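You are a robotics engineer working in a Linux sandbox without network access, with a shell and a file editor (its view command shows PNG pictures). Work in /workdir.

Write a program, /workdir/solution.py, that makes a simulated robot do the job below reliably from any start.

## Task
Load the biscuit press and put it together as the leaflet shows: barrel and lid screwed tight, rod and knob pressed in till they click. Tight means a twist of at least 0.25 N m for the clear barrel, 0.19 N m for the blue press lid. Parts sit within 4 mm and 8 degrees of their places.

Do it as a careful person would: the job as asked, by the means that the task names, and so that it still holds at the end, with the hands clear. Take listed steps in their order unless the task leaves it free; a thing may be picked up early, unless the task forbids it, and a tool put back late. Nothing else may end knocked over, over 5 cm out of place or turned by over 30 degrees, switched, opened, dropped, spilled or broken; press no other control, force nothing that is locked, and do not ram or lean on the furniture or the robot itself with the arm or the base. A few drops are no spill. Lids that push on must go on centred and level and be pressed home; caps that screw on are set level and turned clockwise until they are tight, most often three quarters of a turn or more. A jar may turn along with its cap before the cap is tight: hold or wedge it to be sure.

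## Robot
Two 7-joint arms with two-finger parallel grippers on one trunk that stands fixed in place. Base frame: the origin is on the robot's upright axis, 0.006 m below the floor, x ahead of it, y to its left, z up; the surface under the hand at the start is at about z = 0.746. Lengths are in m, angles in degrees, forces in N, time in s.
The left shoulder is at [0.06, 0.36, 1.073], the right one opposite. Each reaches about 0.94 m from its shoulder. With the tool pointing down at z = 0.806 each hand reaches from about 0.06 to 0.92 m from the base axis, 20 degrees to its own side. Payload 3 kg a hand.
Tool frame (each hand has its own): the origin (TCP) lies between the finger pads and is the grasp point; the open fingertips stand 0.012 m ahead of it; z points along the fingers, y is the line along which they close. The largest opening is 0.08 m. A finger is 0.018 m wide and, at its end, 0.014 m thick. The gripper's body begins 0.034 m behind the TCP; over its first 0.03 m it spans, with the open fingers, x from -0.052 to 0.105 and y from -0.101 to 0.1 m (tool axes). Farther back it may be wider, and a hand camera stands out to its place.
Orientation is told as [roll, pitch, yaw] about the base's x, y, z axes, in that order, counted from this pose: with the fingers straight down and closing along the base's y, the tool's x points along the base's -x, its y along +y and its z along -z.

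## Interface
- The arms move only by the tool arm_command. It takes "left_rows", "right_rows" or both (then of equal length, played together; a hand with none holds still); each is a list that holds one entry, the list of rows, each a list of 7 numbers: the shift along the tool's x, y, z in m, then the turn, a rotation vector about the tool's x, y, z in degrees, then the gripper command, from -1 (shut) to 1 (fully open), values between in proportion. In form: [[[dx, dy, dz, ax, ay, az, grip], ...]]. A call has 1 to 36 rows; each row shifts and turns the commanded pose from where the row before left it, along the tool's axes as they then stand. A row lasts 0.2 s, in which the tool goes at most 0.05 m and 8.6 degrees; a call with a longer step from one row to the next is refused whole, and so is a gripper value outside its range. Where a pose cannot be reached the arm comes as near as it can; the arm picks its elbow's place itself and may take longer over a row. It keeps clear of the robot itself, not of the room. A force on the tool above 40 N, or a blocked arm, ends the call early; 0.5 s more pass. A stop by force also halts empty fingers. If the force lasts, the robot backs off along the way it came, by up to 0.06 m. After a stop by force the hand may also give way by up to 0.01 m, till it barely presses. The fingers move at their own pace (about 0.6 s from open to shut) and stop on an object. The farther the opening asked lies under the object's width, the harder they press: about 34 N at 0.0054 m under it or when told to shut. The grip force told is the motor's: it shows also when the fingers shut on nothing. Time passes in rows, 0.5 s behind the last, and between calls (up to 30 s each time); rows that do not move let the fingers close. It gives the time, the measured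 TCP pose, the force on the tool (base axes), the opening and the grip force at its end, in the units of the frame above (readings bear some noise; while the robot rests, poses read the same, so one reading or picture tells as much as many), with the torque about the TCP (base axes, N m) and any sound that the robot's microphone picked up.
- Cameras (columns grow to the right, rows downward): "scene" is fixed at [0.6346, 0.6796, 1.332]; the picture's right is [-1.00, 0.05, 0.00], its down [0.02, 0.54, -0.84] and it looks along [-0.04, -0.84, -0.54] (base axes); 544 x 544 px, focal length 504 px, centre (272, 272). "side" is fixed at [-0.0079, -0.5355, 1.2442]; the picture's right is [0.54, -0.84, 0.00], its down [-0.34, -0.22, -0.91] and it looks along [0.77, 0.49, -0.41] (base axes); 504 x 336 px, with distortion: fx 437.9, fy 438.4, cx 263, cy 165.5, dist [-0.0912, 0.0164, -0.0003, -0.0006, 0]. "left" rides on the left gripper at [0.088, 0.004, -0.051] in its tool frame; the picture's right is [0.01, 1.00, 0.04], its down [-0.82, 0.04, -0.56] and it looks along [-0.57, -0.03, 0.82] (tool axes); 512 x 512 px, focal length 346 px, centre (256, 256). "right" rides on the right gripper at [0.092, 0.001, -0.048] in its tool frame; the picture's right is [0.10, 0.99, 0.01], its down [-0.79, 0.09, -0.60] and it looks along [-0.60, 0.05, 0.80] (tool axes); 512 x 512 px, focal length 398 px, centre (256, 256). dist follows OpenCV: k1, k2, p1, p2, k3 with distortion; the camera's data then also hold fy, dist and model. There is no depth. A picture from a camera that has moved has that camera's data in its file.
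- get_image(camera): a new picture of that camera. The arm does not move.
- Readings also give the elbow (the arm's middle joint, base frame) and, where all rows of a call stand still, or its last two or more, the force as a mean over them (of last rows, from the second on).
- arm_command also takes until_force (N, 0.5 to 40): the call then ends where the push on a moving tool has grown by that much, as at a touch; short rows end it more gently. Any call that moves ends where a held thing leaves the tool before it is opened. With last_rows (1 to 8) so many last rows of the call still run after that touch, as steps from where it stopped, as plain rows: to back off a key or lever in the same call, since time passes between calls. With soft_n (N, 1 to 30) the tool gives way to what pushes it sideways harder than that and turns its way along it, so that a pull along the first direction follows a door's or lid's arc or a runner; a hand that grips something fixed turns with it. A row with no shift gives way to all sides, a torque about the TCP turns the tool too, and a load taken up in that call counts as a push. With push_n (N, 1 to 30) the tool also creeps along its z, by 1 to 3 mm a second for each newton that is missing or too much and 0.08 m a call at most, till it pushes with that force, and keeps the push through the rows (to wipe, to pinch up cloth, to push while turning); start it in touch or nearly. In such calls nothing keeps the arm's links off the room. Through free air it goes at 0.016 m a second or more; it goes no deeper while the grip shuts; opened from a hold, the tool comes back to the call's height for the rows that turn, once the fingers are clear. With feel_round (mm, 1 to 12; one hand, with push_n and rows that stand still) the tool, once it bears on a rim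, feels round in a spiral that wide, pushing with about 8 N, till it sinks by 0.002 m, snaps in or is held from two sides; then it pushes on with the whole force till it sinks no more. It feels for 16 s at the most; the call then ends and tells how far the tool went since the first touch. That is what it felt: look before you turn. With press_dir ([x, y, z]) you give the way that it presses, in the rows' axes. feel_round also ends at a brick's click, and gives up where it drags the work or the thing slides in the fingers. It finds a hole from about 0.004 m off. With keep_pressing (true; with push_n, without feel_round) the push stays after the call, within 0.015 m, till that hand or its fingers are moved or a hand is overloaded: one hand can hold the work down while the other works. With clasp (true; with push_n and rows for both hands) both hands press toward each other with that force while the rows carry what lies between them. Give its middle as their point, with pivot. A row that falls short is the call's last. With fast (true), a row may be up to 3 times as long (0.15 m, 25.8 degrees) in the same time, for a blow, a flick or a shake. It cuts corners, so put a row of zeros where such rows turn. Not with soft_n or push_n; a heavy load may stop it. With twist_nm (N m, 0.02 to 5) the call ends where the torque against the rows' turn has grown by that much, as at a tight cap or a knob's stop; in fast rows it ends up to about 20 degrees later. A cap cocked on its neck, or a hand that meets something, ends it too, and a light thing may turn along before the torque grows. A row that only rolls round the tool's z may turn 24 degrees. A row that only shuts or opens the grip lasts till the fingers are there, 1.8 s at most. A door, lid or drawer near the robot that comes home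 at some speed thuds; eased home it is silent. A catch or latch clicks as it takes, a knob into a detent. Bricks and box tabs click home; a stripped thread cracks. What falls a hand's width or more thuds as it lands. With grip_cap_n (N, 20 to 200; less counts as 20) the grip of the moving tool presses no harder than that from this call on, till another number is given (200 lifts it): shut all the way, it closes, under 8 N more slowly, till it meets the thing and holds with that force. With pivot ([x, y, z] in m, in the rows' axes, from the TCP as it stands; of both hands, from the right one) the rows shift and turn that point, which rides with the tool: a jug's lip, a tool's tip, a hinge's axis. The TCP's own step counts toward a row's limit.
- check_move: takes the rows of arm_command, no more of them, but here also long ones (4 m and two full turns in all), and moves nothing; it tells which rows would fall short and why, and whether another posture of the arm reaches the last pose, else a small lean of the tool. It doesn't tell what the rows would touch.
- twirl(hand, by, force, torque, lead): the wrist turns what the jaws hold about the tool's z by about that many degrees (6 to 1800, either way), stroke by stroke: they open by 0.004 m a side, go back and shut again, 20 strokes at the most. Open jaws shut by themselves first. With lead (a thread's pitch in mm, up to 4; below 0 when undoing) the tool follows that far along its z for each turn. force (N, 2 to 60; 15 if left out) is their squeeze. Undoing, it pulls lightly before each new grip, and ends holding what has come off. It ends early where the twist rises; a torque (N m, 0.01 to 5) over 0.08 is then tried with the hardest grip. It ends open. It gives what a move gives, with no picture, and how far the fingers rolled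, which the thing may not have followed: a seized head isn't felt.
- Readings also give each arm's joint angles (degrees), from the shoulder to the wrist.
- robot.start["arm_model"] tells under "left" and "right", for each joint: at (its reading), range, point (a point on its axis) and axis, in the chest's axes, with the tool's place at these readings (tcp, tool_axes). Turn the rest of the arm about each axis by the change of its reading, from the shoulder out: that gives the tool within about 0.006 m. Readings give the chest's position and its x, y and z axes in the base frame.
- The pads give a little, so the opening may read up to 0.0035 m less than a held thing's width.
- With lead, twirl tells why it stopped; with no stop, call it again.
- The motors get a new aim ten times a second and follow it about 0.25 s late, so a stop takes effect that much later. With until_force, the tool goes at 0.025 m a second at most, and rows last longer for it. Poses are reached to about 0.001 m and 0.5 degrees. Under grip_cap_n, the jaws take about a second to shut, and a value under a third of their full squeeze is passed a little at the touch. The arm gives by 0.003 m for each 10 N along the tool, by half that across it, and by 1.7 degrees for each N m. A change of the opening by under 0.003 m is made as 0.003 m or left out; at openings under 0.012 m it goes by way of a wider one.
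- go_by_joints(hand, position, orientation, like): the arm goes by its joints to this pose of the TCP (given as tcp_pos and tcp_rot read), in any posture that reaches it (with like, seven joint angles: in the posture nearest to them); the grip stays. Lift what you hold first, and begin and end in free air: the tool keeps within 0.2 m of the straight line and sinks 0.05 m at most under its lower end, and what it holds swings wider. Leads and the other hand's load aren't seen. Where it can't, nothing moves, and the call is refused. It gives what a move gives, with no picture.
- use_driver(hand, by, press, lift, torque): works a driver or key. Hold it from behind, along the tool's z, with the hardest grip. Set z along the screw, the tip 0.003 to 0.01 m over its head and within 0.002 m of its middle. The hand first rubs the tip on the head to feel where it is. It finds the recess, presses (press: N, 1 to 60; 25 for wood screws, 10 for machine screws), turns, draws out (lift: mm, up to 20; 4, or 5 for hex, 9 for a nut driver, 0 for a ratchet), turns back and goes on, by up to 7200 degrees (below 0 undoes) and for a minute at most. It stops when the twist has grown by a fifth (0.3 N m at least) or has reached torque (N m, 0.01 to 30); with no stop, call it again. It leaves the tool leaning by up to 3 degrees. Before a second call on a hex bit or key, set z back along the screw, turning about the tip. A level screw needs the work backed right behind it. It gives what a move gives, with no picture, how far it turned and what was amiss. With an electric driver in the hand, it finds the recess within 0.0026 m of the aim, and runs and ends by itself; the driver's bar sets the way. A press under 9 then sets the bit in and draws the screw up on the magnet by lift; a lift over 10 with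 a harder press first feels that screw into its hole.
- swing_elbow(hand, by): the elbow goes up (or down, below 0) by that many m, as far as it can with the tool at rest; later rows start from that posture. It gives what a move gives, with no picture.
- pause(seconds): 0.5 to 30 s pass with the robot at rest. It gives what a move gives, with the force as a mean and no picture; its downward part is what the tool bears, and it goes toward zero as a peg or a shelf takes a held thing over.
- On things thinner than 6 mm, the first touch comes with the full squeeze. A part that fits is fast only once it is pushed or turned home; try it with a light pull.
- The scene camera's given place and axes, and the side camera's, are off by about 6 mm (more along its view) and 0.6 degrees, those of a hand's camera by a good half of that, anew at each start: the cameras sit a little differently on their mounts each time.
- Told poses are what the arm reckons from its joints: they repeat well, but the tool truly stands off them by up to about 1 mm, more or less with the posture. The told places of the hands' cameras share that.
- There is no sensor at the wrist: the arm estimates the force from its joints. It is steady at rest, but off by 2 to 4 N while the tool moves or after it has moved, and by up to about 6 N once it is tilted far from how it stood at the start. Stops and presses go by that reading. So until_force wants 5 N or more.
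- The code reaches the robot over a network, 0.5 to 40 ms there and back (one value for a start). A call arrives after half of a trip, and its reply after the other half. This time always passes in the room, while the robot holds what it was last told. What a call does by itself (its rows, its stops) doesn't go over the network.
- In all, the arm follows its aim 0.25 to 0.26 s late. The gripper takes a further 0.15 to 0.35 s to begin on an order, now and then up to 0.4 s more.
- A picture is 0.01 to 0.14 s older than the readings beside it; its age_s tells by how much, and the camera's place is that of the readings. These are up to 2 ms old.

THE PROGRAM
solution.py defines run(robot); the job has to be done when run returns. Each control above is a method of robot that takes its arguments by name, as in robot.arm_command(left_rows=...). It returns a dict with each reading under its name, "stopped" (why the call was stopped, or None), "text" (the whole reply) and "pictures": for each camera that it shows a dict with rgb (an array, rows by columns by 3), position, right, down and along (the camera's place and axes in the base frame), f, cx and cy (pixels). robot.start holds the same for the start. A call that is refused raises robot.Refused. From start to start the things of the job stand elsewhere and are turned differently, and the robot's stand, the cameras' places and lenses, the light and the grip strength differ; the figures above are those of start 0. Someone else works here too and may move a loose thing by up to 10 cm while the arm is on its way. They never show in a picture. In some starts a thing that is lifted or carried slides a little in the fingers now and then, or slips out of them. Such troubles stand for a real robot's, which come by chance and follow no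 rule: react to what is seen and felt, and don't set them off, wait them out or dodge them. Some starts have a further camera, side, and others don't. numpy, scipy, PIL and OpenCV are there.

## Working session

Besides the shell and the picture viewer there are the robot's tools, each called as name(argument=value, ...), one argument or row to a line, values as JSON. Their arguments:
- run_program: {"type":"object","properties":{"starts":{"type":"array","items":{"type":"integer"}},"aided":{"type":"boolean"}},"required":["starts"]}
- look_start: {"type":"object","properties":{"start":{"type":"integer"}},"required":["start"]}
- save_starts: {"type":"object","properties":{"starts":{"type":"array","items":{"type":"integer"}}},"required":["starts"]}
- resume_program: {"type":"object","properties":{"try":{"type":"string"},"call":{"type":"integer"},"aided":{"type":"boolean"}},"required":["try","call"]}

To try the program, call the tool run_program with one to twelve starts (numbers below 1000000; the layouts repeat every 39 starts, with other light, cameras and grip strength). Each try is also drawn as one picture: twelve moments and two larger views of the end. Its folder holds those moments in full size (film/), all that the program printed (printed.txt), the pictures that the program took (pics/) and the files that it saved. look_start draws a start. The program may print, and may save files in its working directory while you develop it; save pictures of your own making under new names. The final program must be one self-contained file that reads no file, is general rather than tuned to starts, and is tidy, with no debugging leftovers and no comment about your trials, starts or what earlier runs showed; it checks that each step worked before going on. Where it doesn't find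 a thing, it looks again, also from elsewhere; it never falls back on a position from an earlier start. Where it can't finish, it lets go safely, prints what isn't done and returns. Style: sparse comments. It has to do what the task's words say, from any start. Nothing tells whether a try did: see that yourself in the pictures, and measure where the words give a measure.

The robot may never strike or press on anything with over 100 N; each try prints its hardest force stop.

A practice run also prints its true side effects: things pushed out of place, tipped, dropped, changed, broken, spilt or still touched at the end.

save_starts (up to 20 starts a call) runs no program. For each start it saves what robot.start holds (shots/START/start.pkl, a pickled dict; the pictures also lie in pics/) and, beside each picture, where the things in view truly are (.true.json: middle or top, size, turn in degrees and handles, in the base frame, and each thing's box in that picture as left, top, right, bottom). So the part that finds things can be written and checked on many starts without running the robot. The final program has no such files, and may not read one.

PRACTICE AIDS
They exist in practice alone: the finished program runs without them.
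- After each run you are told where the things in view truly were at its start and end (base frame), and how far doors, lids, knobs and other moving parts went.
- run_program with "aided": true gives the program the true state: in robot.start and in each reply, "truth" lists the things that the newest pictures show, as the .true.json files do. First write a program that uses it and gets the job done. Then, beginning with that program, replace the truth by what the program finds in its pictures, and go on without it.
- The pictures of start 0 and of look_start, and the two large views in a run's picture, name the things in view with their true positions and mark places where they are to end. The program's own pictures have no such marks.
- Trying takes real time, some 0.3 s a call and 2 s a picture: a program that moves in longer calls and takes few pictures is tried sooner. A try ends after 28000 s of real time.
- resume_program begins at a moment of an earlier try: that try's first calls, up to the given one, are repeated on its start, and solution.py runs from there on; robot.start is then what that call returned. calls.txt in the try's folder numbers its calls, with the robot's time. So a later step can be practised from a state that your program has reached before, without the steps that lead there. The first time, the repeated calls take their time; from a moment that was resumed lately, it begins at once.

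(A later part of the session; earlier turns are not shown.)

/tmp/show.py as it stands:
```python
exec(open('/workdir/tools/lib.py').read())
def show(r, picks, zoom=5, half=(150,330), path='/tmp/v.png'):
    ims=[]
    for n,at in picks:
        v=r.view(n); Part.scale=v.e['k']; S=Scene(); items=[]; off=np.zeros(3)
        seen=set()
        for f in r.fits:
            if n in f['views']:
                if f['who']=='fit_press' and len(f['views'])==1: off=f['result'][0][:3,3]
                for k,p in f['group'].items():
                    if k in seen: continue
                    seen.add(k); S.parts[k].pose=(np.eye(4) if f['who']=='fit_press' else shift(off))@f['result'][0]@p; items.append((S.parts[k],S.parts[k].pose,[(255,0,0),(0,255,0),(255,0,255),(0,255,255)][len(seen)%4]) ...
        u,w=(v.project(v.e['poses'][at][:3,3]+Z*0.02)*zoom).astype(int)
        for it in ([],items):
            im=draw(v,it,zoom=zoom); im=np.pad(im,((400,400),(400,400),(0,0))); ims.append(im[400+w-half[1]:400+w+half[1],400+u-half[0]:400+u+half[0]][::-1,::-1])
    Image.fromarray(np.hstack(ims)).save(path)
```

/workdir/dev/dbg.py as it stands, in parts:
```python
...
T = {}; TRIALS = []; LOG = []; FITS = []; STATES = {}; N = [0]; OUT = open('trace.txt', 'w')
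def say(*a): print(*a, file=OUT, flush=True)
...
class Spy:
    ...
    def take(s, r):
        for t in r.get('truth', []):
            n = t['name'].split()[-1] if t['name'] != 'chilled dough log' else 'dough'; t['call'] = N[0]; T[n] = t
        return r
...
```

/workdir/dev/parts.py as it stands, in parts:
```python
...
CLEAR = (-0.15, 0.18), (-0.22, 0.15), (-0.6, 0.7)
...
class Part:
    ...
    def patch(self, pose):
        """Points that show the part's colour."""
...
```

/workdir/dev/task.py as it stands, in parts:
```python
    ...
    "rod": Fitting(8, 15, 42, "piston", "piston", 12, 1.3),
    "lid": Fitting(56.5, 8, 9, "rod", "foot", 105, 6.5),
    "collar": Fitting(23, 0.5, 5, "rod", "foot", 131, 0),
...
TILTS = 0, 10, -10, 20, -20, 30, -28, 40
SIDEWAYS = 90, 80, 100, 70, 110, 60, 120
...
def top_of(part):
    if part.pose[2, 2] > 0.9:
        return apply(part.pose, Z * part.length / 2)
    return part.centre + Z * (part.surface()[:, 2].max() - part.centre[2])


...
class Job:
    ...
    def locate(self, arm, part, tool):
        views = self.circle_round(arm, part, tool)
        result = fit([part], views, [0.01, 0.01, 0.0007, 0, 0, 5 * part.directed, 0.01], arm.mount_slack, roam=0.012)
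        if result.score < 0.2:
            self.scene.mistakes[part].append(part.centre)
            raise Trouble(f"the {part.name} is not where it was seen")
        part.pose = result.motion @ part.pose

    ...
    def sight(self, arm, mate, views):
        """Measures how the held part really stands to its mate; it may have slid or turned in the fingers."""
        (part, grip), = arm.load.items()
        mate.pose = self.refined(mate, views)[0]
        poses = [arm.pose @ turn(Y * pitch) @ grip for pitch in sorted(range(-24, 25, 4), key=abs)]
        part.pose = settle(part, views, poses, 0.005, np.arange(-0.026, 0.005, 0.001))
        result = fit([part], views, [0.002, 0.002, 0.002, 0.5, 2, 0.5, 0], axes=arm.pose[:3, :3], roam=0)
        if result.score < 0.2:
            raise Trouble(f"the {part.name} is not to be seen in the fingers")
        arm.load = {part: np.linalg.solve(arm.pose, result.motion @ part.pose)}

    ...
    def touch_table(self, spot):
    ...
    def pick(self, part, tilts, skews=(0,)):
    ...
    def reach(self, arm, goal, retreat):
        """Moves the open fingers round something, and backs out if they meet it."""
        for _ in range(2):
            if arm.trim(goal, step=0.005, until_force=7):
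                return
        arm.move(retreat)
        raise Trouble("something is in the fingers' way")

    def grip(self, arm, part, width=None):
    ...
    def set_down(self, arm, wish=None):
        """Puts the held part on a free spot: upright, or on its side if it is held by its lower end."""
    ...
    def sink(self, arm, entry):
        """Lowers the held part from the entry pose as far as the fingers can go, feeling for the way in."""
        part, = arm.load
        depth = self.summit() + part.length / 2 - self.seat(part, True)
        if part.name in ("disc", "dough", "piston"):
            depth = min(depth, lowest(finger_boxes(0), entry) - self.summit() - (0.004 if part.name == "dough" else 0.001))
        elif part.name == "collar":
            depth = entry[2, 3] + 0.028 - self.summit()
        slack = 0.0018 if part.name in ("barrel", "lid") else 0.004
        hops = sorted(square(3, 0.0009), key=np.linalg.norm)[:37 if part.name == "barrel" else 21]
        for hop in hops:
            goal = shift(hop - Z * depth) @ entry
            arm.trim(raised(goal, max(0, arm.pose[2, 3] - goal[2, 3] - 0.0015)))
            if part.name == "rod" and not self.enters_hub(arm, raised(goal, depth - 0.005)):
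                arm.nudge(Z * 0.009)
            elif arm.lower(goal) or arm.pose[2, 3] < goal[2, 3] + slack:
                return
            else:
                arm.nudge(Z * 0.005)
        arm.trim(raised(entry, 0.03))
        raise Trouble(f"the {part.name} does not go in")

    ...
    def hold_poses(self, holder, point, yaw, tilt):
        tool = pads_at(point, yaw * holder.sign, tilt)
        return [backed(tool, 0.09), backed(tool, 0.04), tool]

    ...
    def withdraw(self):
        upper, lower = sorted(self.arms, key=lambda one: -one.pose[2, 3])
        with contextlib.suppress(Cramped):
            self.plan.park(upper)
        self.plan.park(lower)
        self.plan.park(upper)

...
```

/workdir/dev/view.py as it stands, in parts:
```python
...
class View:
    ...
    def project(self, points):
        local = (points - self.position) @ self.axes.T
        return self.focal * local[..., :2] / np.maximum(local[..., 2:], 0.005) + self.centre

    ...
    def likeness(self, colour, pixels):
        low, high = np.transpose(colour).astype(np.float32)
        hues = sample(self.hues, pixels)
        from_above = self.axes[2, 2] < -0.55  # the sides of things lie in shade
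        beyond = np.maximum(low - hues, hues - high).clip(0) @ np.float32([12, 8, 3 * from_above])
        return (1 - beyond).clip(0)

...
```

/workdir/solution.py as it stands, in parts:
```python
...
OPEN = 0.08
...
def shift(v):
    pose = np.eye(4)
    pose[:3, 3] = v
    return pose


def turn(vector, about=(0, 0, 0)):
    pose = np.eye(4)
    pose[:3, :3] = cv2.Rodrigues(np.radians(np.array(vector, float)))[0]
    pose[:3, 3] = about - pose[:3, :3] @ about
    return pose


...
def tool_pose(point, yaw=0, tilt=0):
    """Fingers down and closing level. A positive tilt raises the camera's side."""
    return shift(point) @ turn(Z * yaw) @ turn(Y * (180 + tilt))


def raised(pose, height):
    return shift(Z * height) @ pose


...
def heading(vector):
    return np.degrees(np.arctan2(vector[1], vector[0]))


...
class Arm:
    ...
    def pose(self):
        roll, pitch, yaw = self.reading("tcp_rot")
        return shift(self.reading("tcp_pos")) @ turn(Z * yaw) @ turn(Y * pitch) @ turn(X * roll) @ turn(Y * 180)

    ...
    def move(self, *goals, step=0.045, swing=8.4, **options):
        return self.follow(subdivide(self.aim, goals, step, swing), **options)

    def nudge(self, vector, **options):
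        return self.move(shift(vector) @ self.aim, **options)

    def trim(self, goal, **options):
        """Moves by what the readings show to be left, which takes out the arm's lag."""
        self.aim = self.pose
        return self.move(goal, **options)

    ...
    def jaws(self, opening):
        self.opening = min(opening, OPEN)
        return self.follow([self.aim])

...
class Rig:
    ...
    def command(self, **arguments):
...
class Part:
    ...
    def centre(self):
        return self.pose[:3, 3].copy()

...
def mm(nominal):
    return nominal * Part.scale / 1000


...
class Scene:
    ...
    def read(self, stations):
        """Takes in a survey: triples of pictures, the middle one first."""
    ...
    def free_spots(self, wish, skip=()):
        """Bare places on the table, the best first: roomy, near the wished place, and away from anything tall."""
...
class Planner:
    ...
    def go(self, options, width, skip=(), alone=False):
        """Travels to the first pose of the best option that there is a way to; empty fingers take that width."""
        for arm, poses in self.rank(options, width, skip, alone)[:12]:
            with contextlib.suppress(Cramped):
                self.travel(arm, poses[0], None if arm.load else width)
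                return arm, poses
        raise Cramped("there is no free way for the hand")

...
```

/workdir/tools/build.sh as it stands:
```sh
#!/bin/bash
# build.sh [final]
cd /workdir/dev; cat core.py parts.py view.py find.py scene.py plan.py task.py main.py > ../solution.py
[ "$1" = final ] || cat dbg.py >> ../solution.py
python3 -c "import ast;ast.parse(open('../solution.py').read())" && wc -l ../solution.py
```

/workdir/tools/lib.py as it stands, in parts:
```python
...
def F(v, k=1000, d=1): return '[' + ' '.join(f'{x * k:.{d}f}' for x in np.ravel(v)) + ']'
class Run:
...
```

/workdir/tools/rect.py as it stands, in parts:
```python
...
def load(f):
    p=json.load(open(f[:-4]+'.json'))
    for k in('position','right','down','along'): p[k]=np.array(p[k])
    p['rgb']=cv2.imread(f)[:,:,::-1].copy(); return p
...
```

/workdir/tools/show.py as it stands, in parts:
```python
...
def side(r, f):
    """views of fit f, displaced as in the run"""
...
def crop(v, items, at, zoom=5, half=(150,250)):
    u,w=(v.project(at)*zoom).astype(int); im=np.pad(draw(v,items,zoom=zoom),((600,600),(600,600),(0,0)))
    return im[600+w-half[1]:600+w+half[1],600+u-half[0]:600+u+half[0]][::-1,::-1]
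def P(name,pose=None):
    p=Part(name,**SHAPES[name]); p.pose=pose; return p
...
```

View /tmp/a.png

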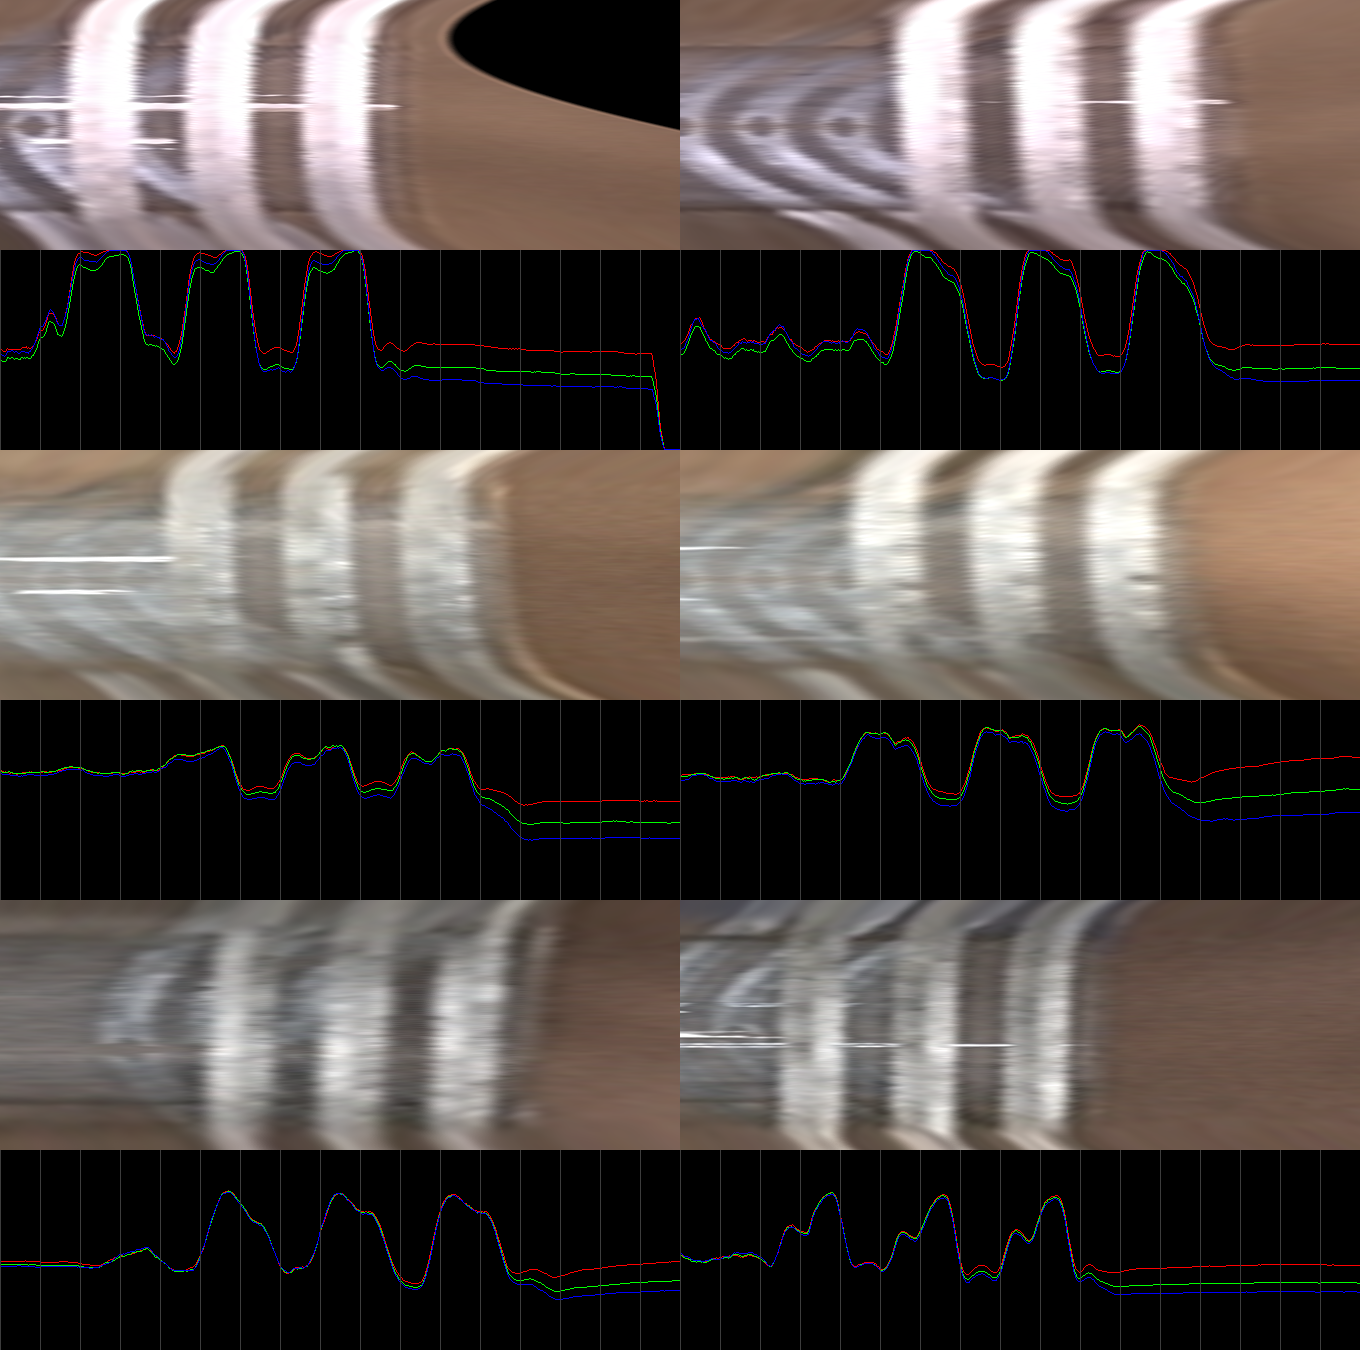

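```bash
cd /workdir; tools/build.sh && sed -i 's/sorted(range(-24, 25, 4), key=abs)/[0]/; s/"foot", 105, 6.5)/"foot", 105, 1)/; s/slack = 0.0018 if/slack = 0.007 if/' solution.py
```

```text
1569 ../solution.py
```

resume_program(
  try="034_start138",
  call=474,
  aided=true,
)

```text
start 138: the program ran to its end; ended at 892 s after 179 calls; force stops 0; side effects: none; picture: runs/039_start138/film.png
truly, at the start (base frame, m): press foot middle [0.816, -0.078, 0.746], turned 21.0 degrees; star disc middle [0.583, -0.031, 0.765], turned -74.0 degrees; chilled dough log middle [0.749, -0.008, 0.772], turned -40.0 degrees; white piston middle [0.69, -0.486, 0.747], turned -96.0 degrees; red dosing collar middle [0.62, -0.334, 0.743], turned 111.0 degrees; black cross handle middle [0.483, -0.388, 0.742], turned -98.0 degrees; clear barrel middle [0.693, -0.22, 0.757], turned 16.0 degrees; piston rod middle [0.556, -0.098, 0.782], turned -169.0 degrees; blue press lid middle [0.528, -0.452, 0.746], turned -6.0 degrees; blue end knob middle [0.587, -0.255, 0.743], turned -39.0 degrees; parts holder middle [0.569, -0.062, 0.749], turned -110.0 degrees; biscuit fence middle [0.778, 0.086, 0.757], turned -83.0 degrees; biscuit fence middle [0.767, 0.179, 0.757], turned -83.0 degrees; biscuit chimney middle [0.704, 0.298, 0.752], turned -106.0 degrees; red lollipop middle [0.836, 0.074, 0.771], turned -83.0 degrees; biscuit rack middle [0.801, 0.136, 0.742], turned -83.0 degrees
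truly, at the end (base frame, m): press foot middle [0.471, 0.01, 0.746], turned -49.0 degrees; star disc middle [0.471, 0.011, 0.747], turned -114.0 degrees; chilled dough log middle [0.47, 0.011, 0.787], turned 19.0 degrees; white piston middle [0.471, 0.011, 0.839], turned -25.0 degrees; red dosing collar middle [0.62, -0.334, 0.743], turned 111.0 degrees; black cross handle middle [0.483, -0.388, 0.742], turned -98.0 degrees; clear barrel middle [0.471, 0.01, 0.796], turned 112.0 degrees; piston rod middle [0.471, 0.011, 0.881], turned -90.0 degrees; blue press lid middle [0.471, 0.01, 0.847], turned 180.0 degrees; blue end knob middle [0.587, -0.255, 0.743], turned -39.0 degrees
Could not set on the lid: the lid slipped out of the fingers
```

```bash
cd /workdir && grep -E "fit |FAILED|STEP| >|SEAT|release|thud|left the" runs/039_start138/trace.txt | cut -c1-170; grep "lower/" runs/039_start138/trace.txt | cut -c4-85 | tail -8
```

```text
STEP 474 set on the lid
 > pick 476 lid 
  fit locate lid [479, 482] moved [-0.3 -1.8 0.0] rot 0.0 err [-0.6 0.5 0.9] tilt 0 grow -1.0% score 0.80
  . 487 go/travel r 35 713 [497.2 -200.7 977.4] [19 32 -39] F [2 -1 1] Tz -0.1 -0.03 w 35.1 0.1 !! {'stopped': 'stopped in row 25 (right hand): the held thing left the to
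FAILED 487 set on the lid Trouble('the lid slipped out of the fingers') ['add', 'go', 'travel', 'follow']
 > survey 488
STEP 596 set on the lid
 > pick 596 lid 
  fit locate lid [599, 602] moved [0.6 -1.0 0.2] rot 0.0 err [0.1 0.4 1.1] tilt 0 grow -1.6% score 0.80
  fit fit_press rod [610, 613, 616] moved [0.5 1.1 0.0] rot 0.0 err [0.8 0.6 2.0] tilt 0  score 0.58
  fit refined rod [610, 613, 616] moved [-0.2 -0.3 -0.3] rot 0.3 err [0.6 0.4 1.7] tilt 0  score 0.49
  fit sight lid [610, 613, 616] moved [1.9 -0.3 -0.5] rot -2.2 err [-0.3 0.5 1.5] tilt 7  score 0.72
  . 638 release/jaws r 1 871 [470.1 6.6 866.1] [0 46 -105] F [1 1 2] Tz -0.08 -0.2 w 67.1 0.1  
  . 639 release/nudge r 1 871 [470.4 6.8 875.2] [0 46 -105] F [2 1 1] Tz -0.3 -0.15 w 67.1 0.0  
  fit fit_press rod [644, 647, 650] moved [0.6 0.2 0.0] rot 0.0 err [0.2 -0.4 1.7] tilt 0  score 0.31
  fit refined lid [644, 647, 650] moved [-0.8 0.6 0.2] rot 0.0 err [-0.2 0.9 0.8] tilt 0  score 0.71
SEAT foot [0 0 -1] disc [0 1 -0] barrel [0 0 -1]180 dough [-1 1 -0] piston [0 1 -0] rod [0 1 -2] lid [0 0 -1]
 626 lower/nudge r 3 859 [468.7 6.4 874.6] [-0 46 -105] F [2 -2 7] Tz -0.02 -0.17 
 627 lower/nudge r 1 860 [468.7 6.6 875.4] [-0 46 -105] F [3 0 2] Tz -0.02 -0.16 w
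 630 lower/trim r 7 863 [468.6 6.9 874.2] [0 46 -105] F [4 1 2] Tz -0.05 -0.19 w 5
 631 lower/nudge r 3 864 [468.8 6.6 873.7] [0 46 -104] F [2 0 8] Tz -0.15 -0.17 w 
 632 lower/nudge r 1 865 [468.3 6.6 874.5] [0 46 -104] F [2 0 2] Tz -0.16 -0.18 w 
 635 lower/trim r 6 868 [470.7 6.4 873.6] [-0 46 -106] F [4 -0 3] Tz 0.16 -0.18 w 
 636 lower/nudge r 3 869 [469.9 6.5 871.1] [-0 46 -105] F [4 1 3] Tz 0.18 -0.17 w 
 637 lower/trim r 3 870 [470.0 6.8 865.8] [0 46 -105] F [2 1 3] Tz -0.1 -0.17 w 53
```

resume_program(
  try="034_start138",
  call=474,
  aided=true,
)

```text
start 138: the program ran to its end; ended at 895 s after 185 calls; force stops 0; side effects: none; picture: runs/040_start138/film.png
truly, at the start (base frame, m): press foot middle [0.816, -0.078, 0.746], turned 21.0 degrees; star disc middle [0.583, -0.031, 0.765], turned -74.0 degrees; chilled dough log middle [0.749, -0.008, 0.772], turned -40.0 degrees; white piston middle [0.69, -0.486, 0.747], turned -96.0 degrees; red dosing collar middle [0.62, -0.334, 0.743], turned 111.0 degrees; black cross handle middle [0.483, -0.388, 0.742], turned -98.0 degrees; clear barrel middle [0.693, -0.22, 0.757], turned 16.0 degrees; piston rod middle [0.556, -0.098, 0.782], turned -169.0 degrees; blue press lid middle [0.528, -0.452, 0.746], turned -6.0 degrees; blue end knob middle [0.587, -0.255, 0.743], turned -39.0 degrees; parts holder middle [0.569, -0.062, 0.749], turned -110.0 degrees; biscuit fence middle [0.778, 0.086, 0.757], turned -83.0 degrees; biscuit fence middle [0.767, 0.179, 0.757], turned -83.0 degrees; biscuit chimney middle [0.704, 0.298, 0.752], turned -106.0 degrees; red lollipop middle [0.836, 0.074, 0.771], turned -83.0 degrees; biscuit rack middle [0.801, 0.136, 0.742], turned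 -83.0 degrees
truly, at the end (base frame, m): press foot middle [0.471, 0.01, 0.746], turned -49.0 degrees; star disc middle [0.471, 0.011, 0.747], turned -114.0 degrees; chilled dough log middle [0.47, 0.011, 0.787], turned 19.0 degrees; white piston middle [0.471, 0.01, 0.839], turned -27.0 degrees; red dosing collar middle [0.62, -0.334, 0.743], turned 111.0 degrees; black cross handle middle [0.483, -0.388, 0.742], turned -98.0 degrees; clear barrel middle [0.471, 0.01, 0.796], turned 112.0 degrees; piston rod middle [0.471, 0.01, 0.881], turned -92.0 degrees; blue press lid middle [0.471, 0.01, 0.847], turned -117.0 degrees; blue end knob middle [0.587, -0.255, 0.743], turned -39.0 degrees
Could not set on the lid: the lid slipped out of the fingers
```

```bash
cd /workdir && grep -E "fit sight|FAILED|STEP| >|SEAT|release|thud|left the" runs/040_start138/trace.txt | cut -c1-170; grep "lower/" runs/040_start138/trace.txt | cut -c4-85 | tail -6
```

```text
STEP 474 set on the lid
 > pick 476 lid 
  . 487 go/travel r 35 708 [530.1 -451.9 853.0] [0 43 0] F [0 2 0] Tz 0.08 -0.08 w 30.7 0.0 !! {'stopped': 'stopped in row 4 (right hand): the held thing left the tool; t
FAILED 487 set on the lid Trouble('the lid slipped out of the fingers') ['add', 'go', 'travel', 'follow']
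 > survey 488
STEP 596 set on the lid
 > pick 596 lid 
  fit sight lid [610, 613, 616] moved [1.1 -0.2 0.9] rot 0.9 err [1.7 0.1 0.6] tilt 0  score 0.78
  . 644 release/jaws r 1 873 [470.0 6.8 856.5] [0 42 -105] F [1 2 4] Tz -0.24 -0.08 w 67.9 0.0  
  . 645 release/nudge r 1 873 [469.6 7.4 866.7] [0 42 -105] F [2 0 1] Tz -0.22 -0.05 w 67.9 0.0  
SEAT foot [0 0 -1] disc [0 1 -0] barrel [0 0 -1]180 dough [-1 1 -0] piston [0 0 -0] rod [0 0 -2] lid [0 0 -1]
 636 lower/trim r 6 865 [470.8 6.1 865.2] [-0 42 -106] F [2 -0 2] Tz -0.03 -0.08 w
 637 lower/nudge r 3 866 [471.0 6.1 864.7] [-0 42 -106] F [2 0 8] Tz 0.01 -0.08 w 
 638 lower/nudge r 1 866 [470.4 6.0 865.5] [-0 42 -106] F [1 -1 3] Tz -0.14 -0.06 
 641 lower/trim r 7 869 [469.6 7.6 865.1] [0 42 -105] F [3 1 0] Tz -0.09 -0.06 w 5
 642 lower/nudge r 3 870 [469.6 7.1 861.7] [0 42 -105] F [2 0 1] Tz -0.11 -0.07 w 
 643 lower/trim r 3 871 [470.0 6.8 856.5] [0 42 -105] F [2 2 4] Tz -0.23 -0.08 w 5
```

```bash
cd /workdir
tools/build.sh && python3 - <<'E'
s=open('/workdir/solution.py').read()
s+='''
def exp(self):
    barrel, lid = self.parts["barrel"], self.parts["lid"]
    self.touch_table(next(self.scene.free_spots((0.5, 0))))
    self.withdraw()
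    self.set_down(self.pick(barrel, TILTS), (0.5, 0))
    for rep in range(2):
        arm = self.take(lid); holder = arm.other
        self.locate(holder, barrel, tool_pose(barrel.centre, -30 * holder.sign))
        say('TILT', T['barrel']['tilt'])
        options = [(0.7 * abs(yaw - 100), holder, self.hold_poses(holder, [*barrel.centre[:2], self.scene.table + mm(90) - 0.02], yaw, 88)) for yaw in SIDEWAYS]
        start, near, tool = self.plan.go(options, OPEN, [barrel])[1]
        holder.move(near, step=0.02); self.reach(holder, tool, start); self.grip(holder, barrel, 46)
        def entry(yaw):
            tool = np.linalg.inv(arm.load[lid])
            return shift(top_of(barrel) + Z * lid.length / 2) @ turn(Z * (yaw + 90 - heading(tool[:3, 1]))) @ tool
        e = self.plan.go([(abs(y - 68), arm, [raised(entry(y * arm.sign), 0.03), entry(y * arm.sign)]) for y in (68, 80, 56, 92)], arm.width, [barrel], alone=True)[1][1]
        for off in ([0, 0, 0], [0.002, 0, 0], [0, -0.0025, 0], [-0.002, 0.002, 0]):
            for _ in range(2): arm.trim(shift(off) @ raised(e, 0.004), step=0.01)
            self.rig.command(**{arm.side + "_rows": [[[0, 0, 0, 0, 0, 0, -1]] * 10]}, push_n=8, feel_round=5, press_dir=(-Z @ arm.pose[:3, :3]).tolist())
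            say('SUNK %.1f' % (1e3 * (e[2, 3] - arm.pose[2, 3])), self.rig.reply['text'][:400].replace('\\n', ' | '))
            arm.aim = arm.pose
            for _ in range(4): arm.nudge(Z * 0.005, step=0.002)
        self.set_down(arm, (0.55, 0.4 * arm.sign))
        barrel.reversible = False
        barrel.pose = barrel.pose @ turn(X * 180)
        holder.jaws(OPEN); holder.move(start)
        if not rep: self.set_down(self.take(barrel), (0.5, 0))
_st = Job.steps
def st2(s):
    _st(s); return [('exp', lambda: exp(s))]
Job.steps = st2
'''
open('/workdir/solution.py','w').write(s)
E
echo "034_start138 109" > resume.txt
```

```text
1569 ../solution.py
```

resume_program(
  try="034_start138",
  call=109,
  aided=true,
)

```text
start 138: the program ran to its end; ended at 473 s after 189 calls; force stops 0; side effects: none; picture: runs/041_start138/film.png
truly, at the start (base frame, m): press foot middle [0.816, -0.078, 0.746], turned 21.0 degrees; star disc middle [0.583, -0.031, 0.765], turned -74.0 degrees; chilled dough log middle [0.749, -0.008, 0.772], turned -40.0 degrees; white piston middle [0.69, -0.486, 0.747], turned -96.0 degrees; red dosing collar middle [0.62, -0.334, 0.743], turned 111.0 degrees; black cross handle middle [0.483, -0.388, 0.742], turned -98.0 degrees; clear barrel middle [0.693, -0.22, 0.757], turned 16.0 degrees; piston rod middle [0.556, -0.098, 0.782], turned -169.0 degrees; blue press lid middle [0.528, -0.452, 0.746], turned -6.0 degrees; blue end knob middle [0.587, -0.255, 0.743], turned -39.0 degrees; parts holder middle [0.569, -0.062, 0.749], turned -110.0 degrees; biscuit fence middle [0.778, 0.086, 0.757], turned -83.0 degrees; biscuit fence middle [0.767, 0.179, 0.757], turned -83.0 degrees; biscuit chimney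 middle [0.704, 0.298, 0.752], turned -106.0 degrees; red lollipop middle [0.836, 0.074, 0.771], turned -83.0 degrees; biscuit rack middle [0.801, 0.136, 0.742], turned -83.0 degrees
truly, at the end (base frame, m): press foot middle [0.816, -0.078, 0.746], turned 21.0 degrees; star disc middle [0.583, -0.031, 0.765], turned -74.0 degrees; chilled dough log middle [0.749, -0.008, 0.772], turned -40.0 degrees; white piston middle [0.69, -0.486, 0.747], turned -96.0 degrees; red dosing collar middle [0.62, -0.334, 0.743], turned 111.0 degrees; black cross handle middle [0.483, -0.388, 0.742], turned -98.0 degrees; clear barrel middle [0.471, 0.01, 0.782], turned -37.0 degrees; piston rod middle [0.556, -0.098, 0.782], turned -169.0 degrees; blue press lid middle [0.615, -0.415, 0.746], turned -150.0 degrees; blue end knob middle [0.587, -0.255, 0.743], turned -39.0 degrees
```

```bash
cd /workdir && grep -E "fit |FAILED|STEP| [<>] |SUNK|TILT|thud|left the|exp/nudge|CRASH|Error|/exp " runs/041_start138/trace.txt | cut -c1-330 | head -90
```

```text
 > pick 115 barrel 
  fit locate barrel [118, 121] moved [-0.5 -3.9 -0.0] rot -0.0 err [0.2 -0.3 0.2] tilt 90 grow -0.5% score 0.44
 > set_down 125 right 
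 > pick 132 lid 
  fit locate lid [135, 138] moved [-0.5 -2.0 -0.2] rot 0.0 err [-0.8 0.3 0.5] tilt 0 grow -0.7% score 0.82
  fit locate barrel [145, 148] moved [-0.4 0.5 -0.0] rot 0.0 err [0.3 0.4 0.5] tilt 180 grow -0.4% score 0.67
TILT 180
  . 150 run/exp l 3 151 [465.1 53.1 802.2] [2 88 102] F [6 -2 0] Tz -0.71 -0.14 w 80.1 0.0  
  . 156 run/exp r 10 170 [471.4 4.8 839.3] [0 43 -68] F [2 1 2] Tz 0.07 -0.76 w 54.9 28.4 !! {'stopped': 'stopped in row 10 (right hand): it sank and bears again, or is held from tw', 'the right tool went since the first touc': '[-0.0016, -0.0028, -0.0098]'} 
SUNK 10.3 t: 169.8 | left_tcp_pos: [0.4711, 0.0126, 0.8003] | left_tcp_rot: [-1.0, 88.1, 99.1] | left_force: [6.8, -1.9, 0.1] | left_mean force: [7.48, -3.12, 0.78] | left_torque: [0.13, 0.01, -0.76] | left_gripper_width: 0.045 | left_finger_force: 29.1 | left_joint angles: [33.5, 39.8, -10.4, 134.0, 125.8, 89.6, 9.2] | left_elb
  . 157 exp/nudge r 3 171 [471.4 4.8 844.2] [0 43 -68] F [2 1 1] Tz -0.01 -0.73 w 54.9 28.8  
  . 158 exp/nudge r 3 172 [471.4 4.9 849.1] [0 43 -68] F [2 0 -1] Tz -0.07 -0.74 w 54.9 28.9  
  . 159 exp/nudge r 3 173 [471.8 4.8 854.2] [0 43 -68] F [1 0 -2] Tz -0.2 -0.75 w 54.9 28.7  
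  . 160 exp/nudge r 3 174 [471.7 4.7 858.6] [0 43 -68] F [3 1 -1] Tz -0.1 -0.77 w 54.9 29.4  
  . 163 run/exp r 10 184 [471.6 8.4 839.2] [1 43 -67] F [3 -2 2] Tz -0.22 -0.69 w 54.9 29.2 !! {'stopped': 'stopped in row 10 (right hand): it sank and bears again, or is held from tw', 'the right tool went since the first touc': '[-0.0043, 0.0011, -0.0098]'} 
SUNK 10.4 t: 183.7 | left_tcp_pos: [0.4708, 0.0133, 0.8003] | left_tcp_rot: [-1.1, 88.1, 99.0] | left_force: [6.0, -2.3, 0.7] | left_mean force: [7.28, -2.87, 0.91] | left_torque: [0.15, 0.05, -0.69] | left_gripper_width: 0.0447 | left_finger_force: 27.8 | left_joint angles: [33.4, 39.9, -10.4, 134.1, 125.7, 89.7, 9.1] | left_el
  . 164 exp/nudge r 3 185 [471.7 8.3 843.8] [1 43 -67] F [3 -0 0] Tz -0.14 -0.69 w 54.9 28.6  
  . 165 exp/nudge r 3 186 [471.7 8.4 849.6] [1 43 -67] F [1 0 -0] Tz -0.16 -0.71 w 54.9 28.7  
  . 166 exp/nudge r 3 187 [472.0 8.4 854.1] [1 43 -67] F [3 -1 -2] Tz -0.02 -0.7 w 54.9 28.7  
  . 167 exp/nudge r 3 188 [471.9 8.4 858.7] [1 43 -67] F [2 -0 -0] Tz -0.13 -0.71 w 54.9 28.8  
  . 170 run/exp r 10 195 [473.2 7.8 839.2] [0 43 -68] F [2 -0 3] Tz -0.03 -0.79 w 54.9 28.9 !! {'stopped': 'stopped in row 10 (right hand): it sank and bears again, or is held from tw', 'the right tool went since the first touc': '[-0.0008, 0.0033, -0.0097]'} 
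SUNK 10.4 t: 194.8 | left_tcp_pos: [0.471, 0.0133, 0.8002] | left_tcp_rot: [5.8, 88.2, 105.9] | left_force: [6.9, -2.8, 1.3] | left_mean force: [7.13, -2.29, 1.07] | left_torque: [0.13, 0.03, -0.79] | left_gripper_width: 0.0447 | left_finger_force: 28.6 | left_joint angles: [33.3, 39.9, -10.4, 134.0, 125.6, 89.8, 9.3] | left_elb
  . 171 exp/nudge r 3 196 [472.7 8.1 843.8] [0 43 -68] F [2 -0 -2] Tz -0.14 -0.81 w 54.9 29.1  
  . 172 exp/nudge r 3 197 [472.8 8.2 848.7] [0 43 -68] F [2 0 -2] Tz -0.2 -0.83 w 54.9 29.0  
  . 173 exp/nudge r 3 198 [472.8 8.3 853.5] [0 43 -68] F [1 0 -0] Tz -0.19 -0.8 w 54.9 29.1  
  . 174 exp/nudge r 3 199 [472.6 8.4 858.4] [0 43 -68] F [2 0 -2] Tz -0.16 -0.8 w 54.9 28.8  
  . 177 run/exp r 10 206 [471.2 7.1 838.7] [-0 44 -68] F [-1 1 3] Tz -0.13 -0.67 w 54.6 28.3 !! {'stopped': 'stopped in row 10 (right hand): it sank and bears again, or is held from tw', 'the right tool went since the first touc': '[0.0001, -0.0025, -0.0097]'} 
SUNK 10.9 t: 206.0 | left_tcp_pos: [0.4711, 0.0137, 0.8003] | left_tcp_rot: [14.3, 88.3, 114.3] | left_force: [6.5, -3.2, 1.2] | left_mean force: [7.02, -3.28, 1.58] | left_torque: [0.15, 0.01, -0.67] | left_gripper_width: 0.0447 | left_finger_force: 28.6 | left_joint angles: [33.2, 40.0, -10.3, 134.0, 125.6, 90.0, 9.5] | left_e
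  . 178 exp/nudge r 3 207 [471.2 7.1 843.9] [-0 44 -68] F [2 1 -2] Tz -0.05 -0.68 w 54.6 28.9  
  . 179 exp/nudge r 3 208 [471.2 7.2 849.0] [-0 44 -68] F [2 0 -1] Tz -0.1 -0.69 w 54.6 28.8  
  . 180 exp/nudge r 3 209 [471.2 7.2 854.4] [-0 44 -68] F [3 0 -1] Tz -0.13 -0.67 w 54.6 28.5  
  . 181 exp/nudge r 3 210 [470.9 7.2 858.9] [-0 44 -68] F [0 -1 0] Tz -0.23 -0.7 w 54.6 28.6  
 > set_down 181 right 
  . 187 run/exp l 2 225 [456.2 101.4 804.8] [2 88 102] F [7 -4 1] Tz -0.68 -0.08 w 79.8 0.0  
 > pick 189 barrel 
  fit locate barrel [192, 195] moved [-16.9 2.9 0.2] rot 0.0 err [1.3 0.3 0.7] tilt 180 grow 0.2% score 0.65
 > set_down 199 left
 > pick 204 barrel 
  fit locate barrel [207, 210] moved [-4.3 5.2 -0.0] rot 0.8 err [-1.9 0.5 1.2] tilt 90 grow -0.5% score 0.45
 > set_down 214 left
 > pick 221 barrel 
  fit locate barrel [224, 227] moved [-1.2 -0.7 -0.0] rot 0.0 err [-0.2 0.4 0.5] tilt 0 grow -0.4% score 0.64
 > set_down 231 left 
 > pick 238 lid 
  fit locate lid [241, 244] moved [0.1 -0.2 -0.3] rot 0.0 err [-0.5 0.2 0.4] tilt 0 grow -0.9% score 0.82
  fit locate barrel [251, 254] moved [-0.1 0.0 -0.0] rot 0.0 err [0.3 0.7 0.4] tilt 0 grow -0.2% score 0.66
TILT 0
  . 256 run/exp l 3 351 [464.9 50.1 802.7] [2 88 103] F [6 -3 2] Tz -0.63 0.08 w 79.6 0.2  
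  . 262 run/exp r 10 380 [475.4 4.7 843.8] [-1 43 -68] F [-6 3 11] Tz -0.15 -0.69 w 53.8 26.3 !! {'the right tool went since the first touc': '[0.0019, -0.0005, -0.0056]'} 
SUNK 6.1 t: 380.5 | left_tcp_pos: [0.4739, 0.0117, 0.8012] | left_tcp_rot: [6.8, 87.7, 107.2] | left_force: [12.1, -2.9, 0.9] | left_mean force: [6.13, -2.81, 1.44] | left_torque: [0.23, 0.22, -0.69] | left_gripper_width: 0.0447 | left_finger_force: 28.6 | left_joint angles: [7.1, 40.5, 14.0, 132.3, 117.2, 76.0, 3.2] | left_elbo
  . 263 exp/nudge r 3 382 [475.4 3.5 844.6] [-1 43 -68] F [-4 1 1] Tz -0.19 -0.55 w 53.8 26.7  
  . 264 exp/nudge r 3 383 [475.7 2.8 849.0] [-1 43 -68] F [0 2 -1] Tz 0.11 -0.57 w 53.8 26.3  
  . 265 exp/nudge r 3 384 [478.6 2.3 855.5] [-1 43 -68] F [2 1 -0] Tz -0.22 -0.66 w 53.8 26.6  
  . 266 exp/nudge r 3 385 [478.6 2.1 860.6] [-1 43 -68] F [3 2 -2] Tz -0.09 -0.66 w 53.8 26.5  
  . 269 run/exp r 10 405 [472.6 0.7 844.1] [-0 42 -68] F [4 1 12] Tz -0.09 -0.78 w 53.6 26.1 !! {'the right tool went since the first touc': '[-0.0033, -0.0042, -0.0048]'} 
SUNK 5.8 t: 404.7 | left_tcp_pos: [0.4707, 0.0088, 0.8015] | left_tcp_rot: [-0.8, 88.3, 99.1] | left_force: [6.3, -6.7, 0.8] | left_mean force: [5.78, -2.63, 1.72] | left_torque: [0.04, -0.18, -0.78] | left_gripper_width: 0.0447 | left_finger_force: 27.4 | left_joint angles: [7.2, 40.8, 14.2, 132.3, 116.9, 76.5, 2.7] | left_elbo
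  . 270 exp/nudge r 3 406 [471.7 0.7 844.5] [-1 42 -69] F [4 3 0] Tz -0.34 -0.68 w 53.6 25.7  
  . 271 exp/nudge r 3 407 [471.9 0.0 849.3] [-1 42 -69] F [5 2 -4] Tz -0.12 -0.68 w 53.6 26.0  
  . 272 exp/nudge r 3 408 [471.1 -0.3 855.2] [-1 42 -69] F [3 1 -0] Tz -0.09 -0.65 w 53.6 26.5  
  . 273 exp/nudge r 3 409 [470.9 -0.3 860.0] [-1 42 -69] F [3 1 -1] Tz -0.04 -0.64 w 53.6 26.3  
  . 276 run/exp r 10 428 [476.8 2.6 843.6] [-1 44 -67] F [-8 5 11] Tz 0.01 -0.76 w 53.6 26.4 !! {'the right tool went since the first touc': '[0.0029, -0.0006, -0.0005]'} 
SUNK 6.3 t: 428.5 | left_tcp_pos: [0.4746, 0.0099, 0.8013] | left_tcp_rot: [8.7, 87.8, 108.8] | left_force: [14.9, -5.4, 1.6] | left_mean force: [7.18, -3.05, 2.66] | left_torque: [0.17, 0.41, -0.76] | left_gripper_width: 0.0447 | left_finger_force: 27.8 | left_joint angles: [7.1, 40.6, 14.1, 132.0, 117.0, 75.9, 3.4] | left_elbo
  . 277 exp/nudge r 3 430 [476.7 1.8 844.7] [-0 44 -67] F [-5 3 -2] Tz -0.02 -0.69 w 53.6 25.8  
  . 278 exp/nudge r 3 431 [477.4 0.6 849.1] [-0 43 -67] F [-5 2 -4] Tz -0.19 -0.67 w 53.6 26.1  
  . 279 exp/nudge r 3 432 [480.6 -1.0 856.5] [-0 43 -67] F [0 0 -1] Tz -0.27 -0.67 w 53.6 25.6  
  . 280 exp/nudge r 3 433 [480.3 -0.8 861.3] [-0 43 -67] F [2 -1 -0] Tz -0.15 -0.68 w 53.6 26.0  
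  . 283 run/exp r 10 446 [473.6 3.1 843.6] [-0 43 -68] F [2 2 3] Tz 0.05 -0.88 w 53.6 25.9 !! {'stopped': 'stopped in row 10 (right hand): it sank and bears again, or is held from tw', 'the right tool went since the first touc': '[0.0021, -0.0053, -0.0061]'} 
SUNK 6.3 t: 445.6 | left_tcp_pos: [0.4718, 0.0109, 0.8013] | left_tcp_rot: [1.9, 88.1, 102.0] | left_force: [8.0, -2.9, 2.0] | left_mean force: [7.09, -1.75, 4.79] | left_torque: [0.16, 0.03, -0.88] | left_gripper_width: 0.0442 | left_finger_force: 26.5 | left_joint angles: [7.0, 40.7, 14.1, 132.4, 116.9, 76.4, 2.8] | left_elbow
  . 284 exp/nudge r 3 447 [473.7 3.2 848.7] [-0 44 -68] F [1 1 1] Tz -0.25 -0.75 w 53.6 25.8  
  . 285 exp/nudge r 3 448 [474.2 3.1 853.7] [-0 44 -68] F [1 1 -1] Tz -0.23 -0.78 w 53.6 26.3  
  . 286 exp/nudge r 3 449 [474.2 3.1 858.3] [-0 44 -68] F [1 -0 -1] Tz -0.14 -0.75 w 53.6 26.3  
  . 287 exp/nudge r 3 450 [474.0 3.1 863.4] [-0 44 -68] F [4 -2 -1] Tz -0.06 -0.76 w 53.6 25.9  
 > set_down 287 right 
  . 295 run/exp l 3 466 [456.1 99.2 804.9] [-0 88 100] F [6 -4 2] Tz -0.68 -0.05 w 80.1 0.0  
```

```bash
cd /workdir
grep -E "fit |FAILED| > " runs/034_start139/trace.txt | cut -c1-170 | sed -n '2,8p;22,40p'; cat > /tmp/a.py <<'E'
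exec(open('/workdir/tools/show.py').read())
rows=[]
for s in ('034_start139','033_start139','033_start141'):
    r=Run(s)
    f=[f for f in r.fits if f['who']=='sight' and 'barrel' in f['group']][0]; vs=side(r,f)
    pose=f['result'][0]@f['group']['barrel']; t=shift(np.array(vs[-1].e['T']['barrel']['centre']))
    print(F(pose[:3,3]),F(t[:3,3]),F(pose[:3,2],1,3), [np.round(v.likeness(CLEAR,v.project(P('barrel').patch(t))).mean(),2) for v in vs])
    rows.append(np.hstack([crop(v,[(P('barrel'),pose,(255,0,0))],t[:3,3]-Z*0.03,2,(200,200)) for v in vs]))
Image.fromarray(np.vstack(rows)).save('/tmp/a.png')
E
python3 /tmp/a.py
```

```text
 > pick 115 foot 
  fit locate foot [118, 121] moved [1.2 4.3 -0.1] rot 0.0 err [0.2 -0.7 0.8] tilt 0 grow -0.1% score 0.73
 > set_down 125 right 
  fit calibrate foot [141, 144, 147] moved [-4.5 -5.4 0.0] rot 0.0 err [23.4 58.5 0.8] tilt 0 grow 1.2% mount [-0.2 2.9 -6.6] [0.23 1.17 -0.06] score 0.23
  fit calibrate foot [160, 163, 166] moved [-8.4 -0.1 0.0] rot 0.0 err [15.1 58.4 0.8] tilt 0 grow -0.2% mount [-0.7 3.8 -4.8] [-0.03 0.09 -0.09] score 0.03
FAILED 166 stand the foot Trouble('the foot is not where it was put') ['stand_foot', 'calibrate']
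 > survey 167
 > set_down 377 left
 > pick 384 barrel 
  fit locate barrel [387, 390] moved [-1.2 0.1 -0.2] rot 0.0 err [-0.3 0.2 0.8] tilt 0 grow -0.9% score 0.58
  fit fit_press foot [398, 401, 404] moved [-0.4 0.3 0.0] rot 0.0 err [0.3 -0.2 0.9] tilt 0  score 0.65
  fit refined foot [398, 401, 404] moved [0.0 -0.1 0.0] rot 0.0 err [0.4 -0.2 1.0] tilt 0  score 0.65
  fit sight barrel [398, 401, 404] moved [-0.2 -0.3 -0.2] rot -0.1 err [-1.6 0.2 20.9] tilt 0  score 0.19
FAILED 404 set in the barrel Trouble('the barrel is not to be seen in the fingers') ['add', 'sight']
 > set_down 404 left
 > survey 412
 > pick 520 barrel 
 > pick 520 barrel  
  fit locate barrel [523, 526] moved [0.2 2.3 -2.8] rot -0.2 err [342.6 456.4 -27.7] tilt 0 grow 4.2% score 0.20
FAILED 531 set in the barrel Trouble('the fingers missed the barrel') ['add', 'take', 'pick']
[497.6 22.5 831.1] [497.0 24.0 852.0] [-0.018 0.066 0.998] [np.float32(1.0), np.float32(1.0), np.float32(1.0)]
[496.4 3.1 850.1] [496.0 1.0 850.0] [0.001 0.003 1.000] [np.float32(1.0), np.float32(1.0), np.float32(1.0)]
[496.4 -7.7 844.3] [497.0 -8.0 844.0] [-0.006 0.014 1.000] [np.float32(1.0), np.float32(1.0), np.float32(1.0)]
```

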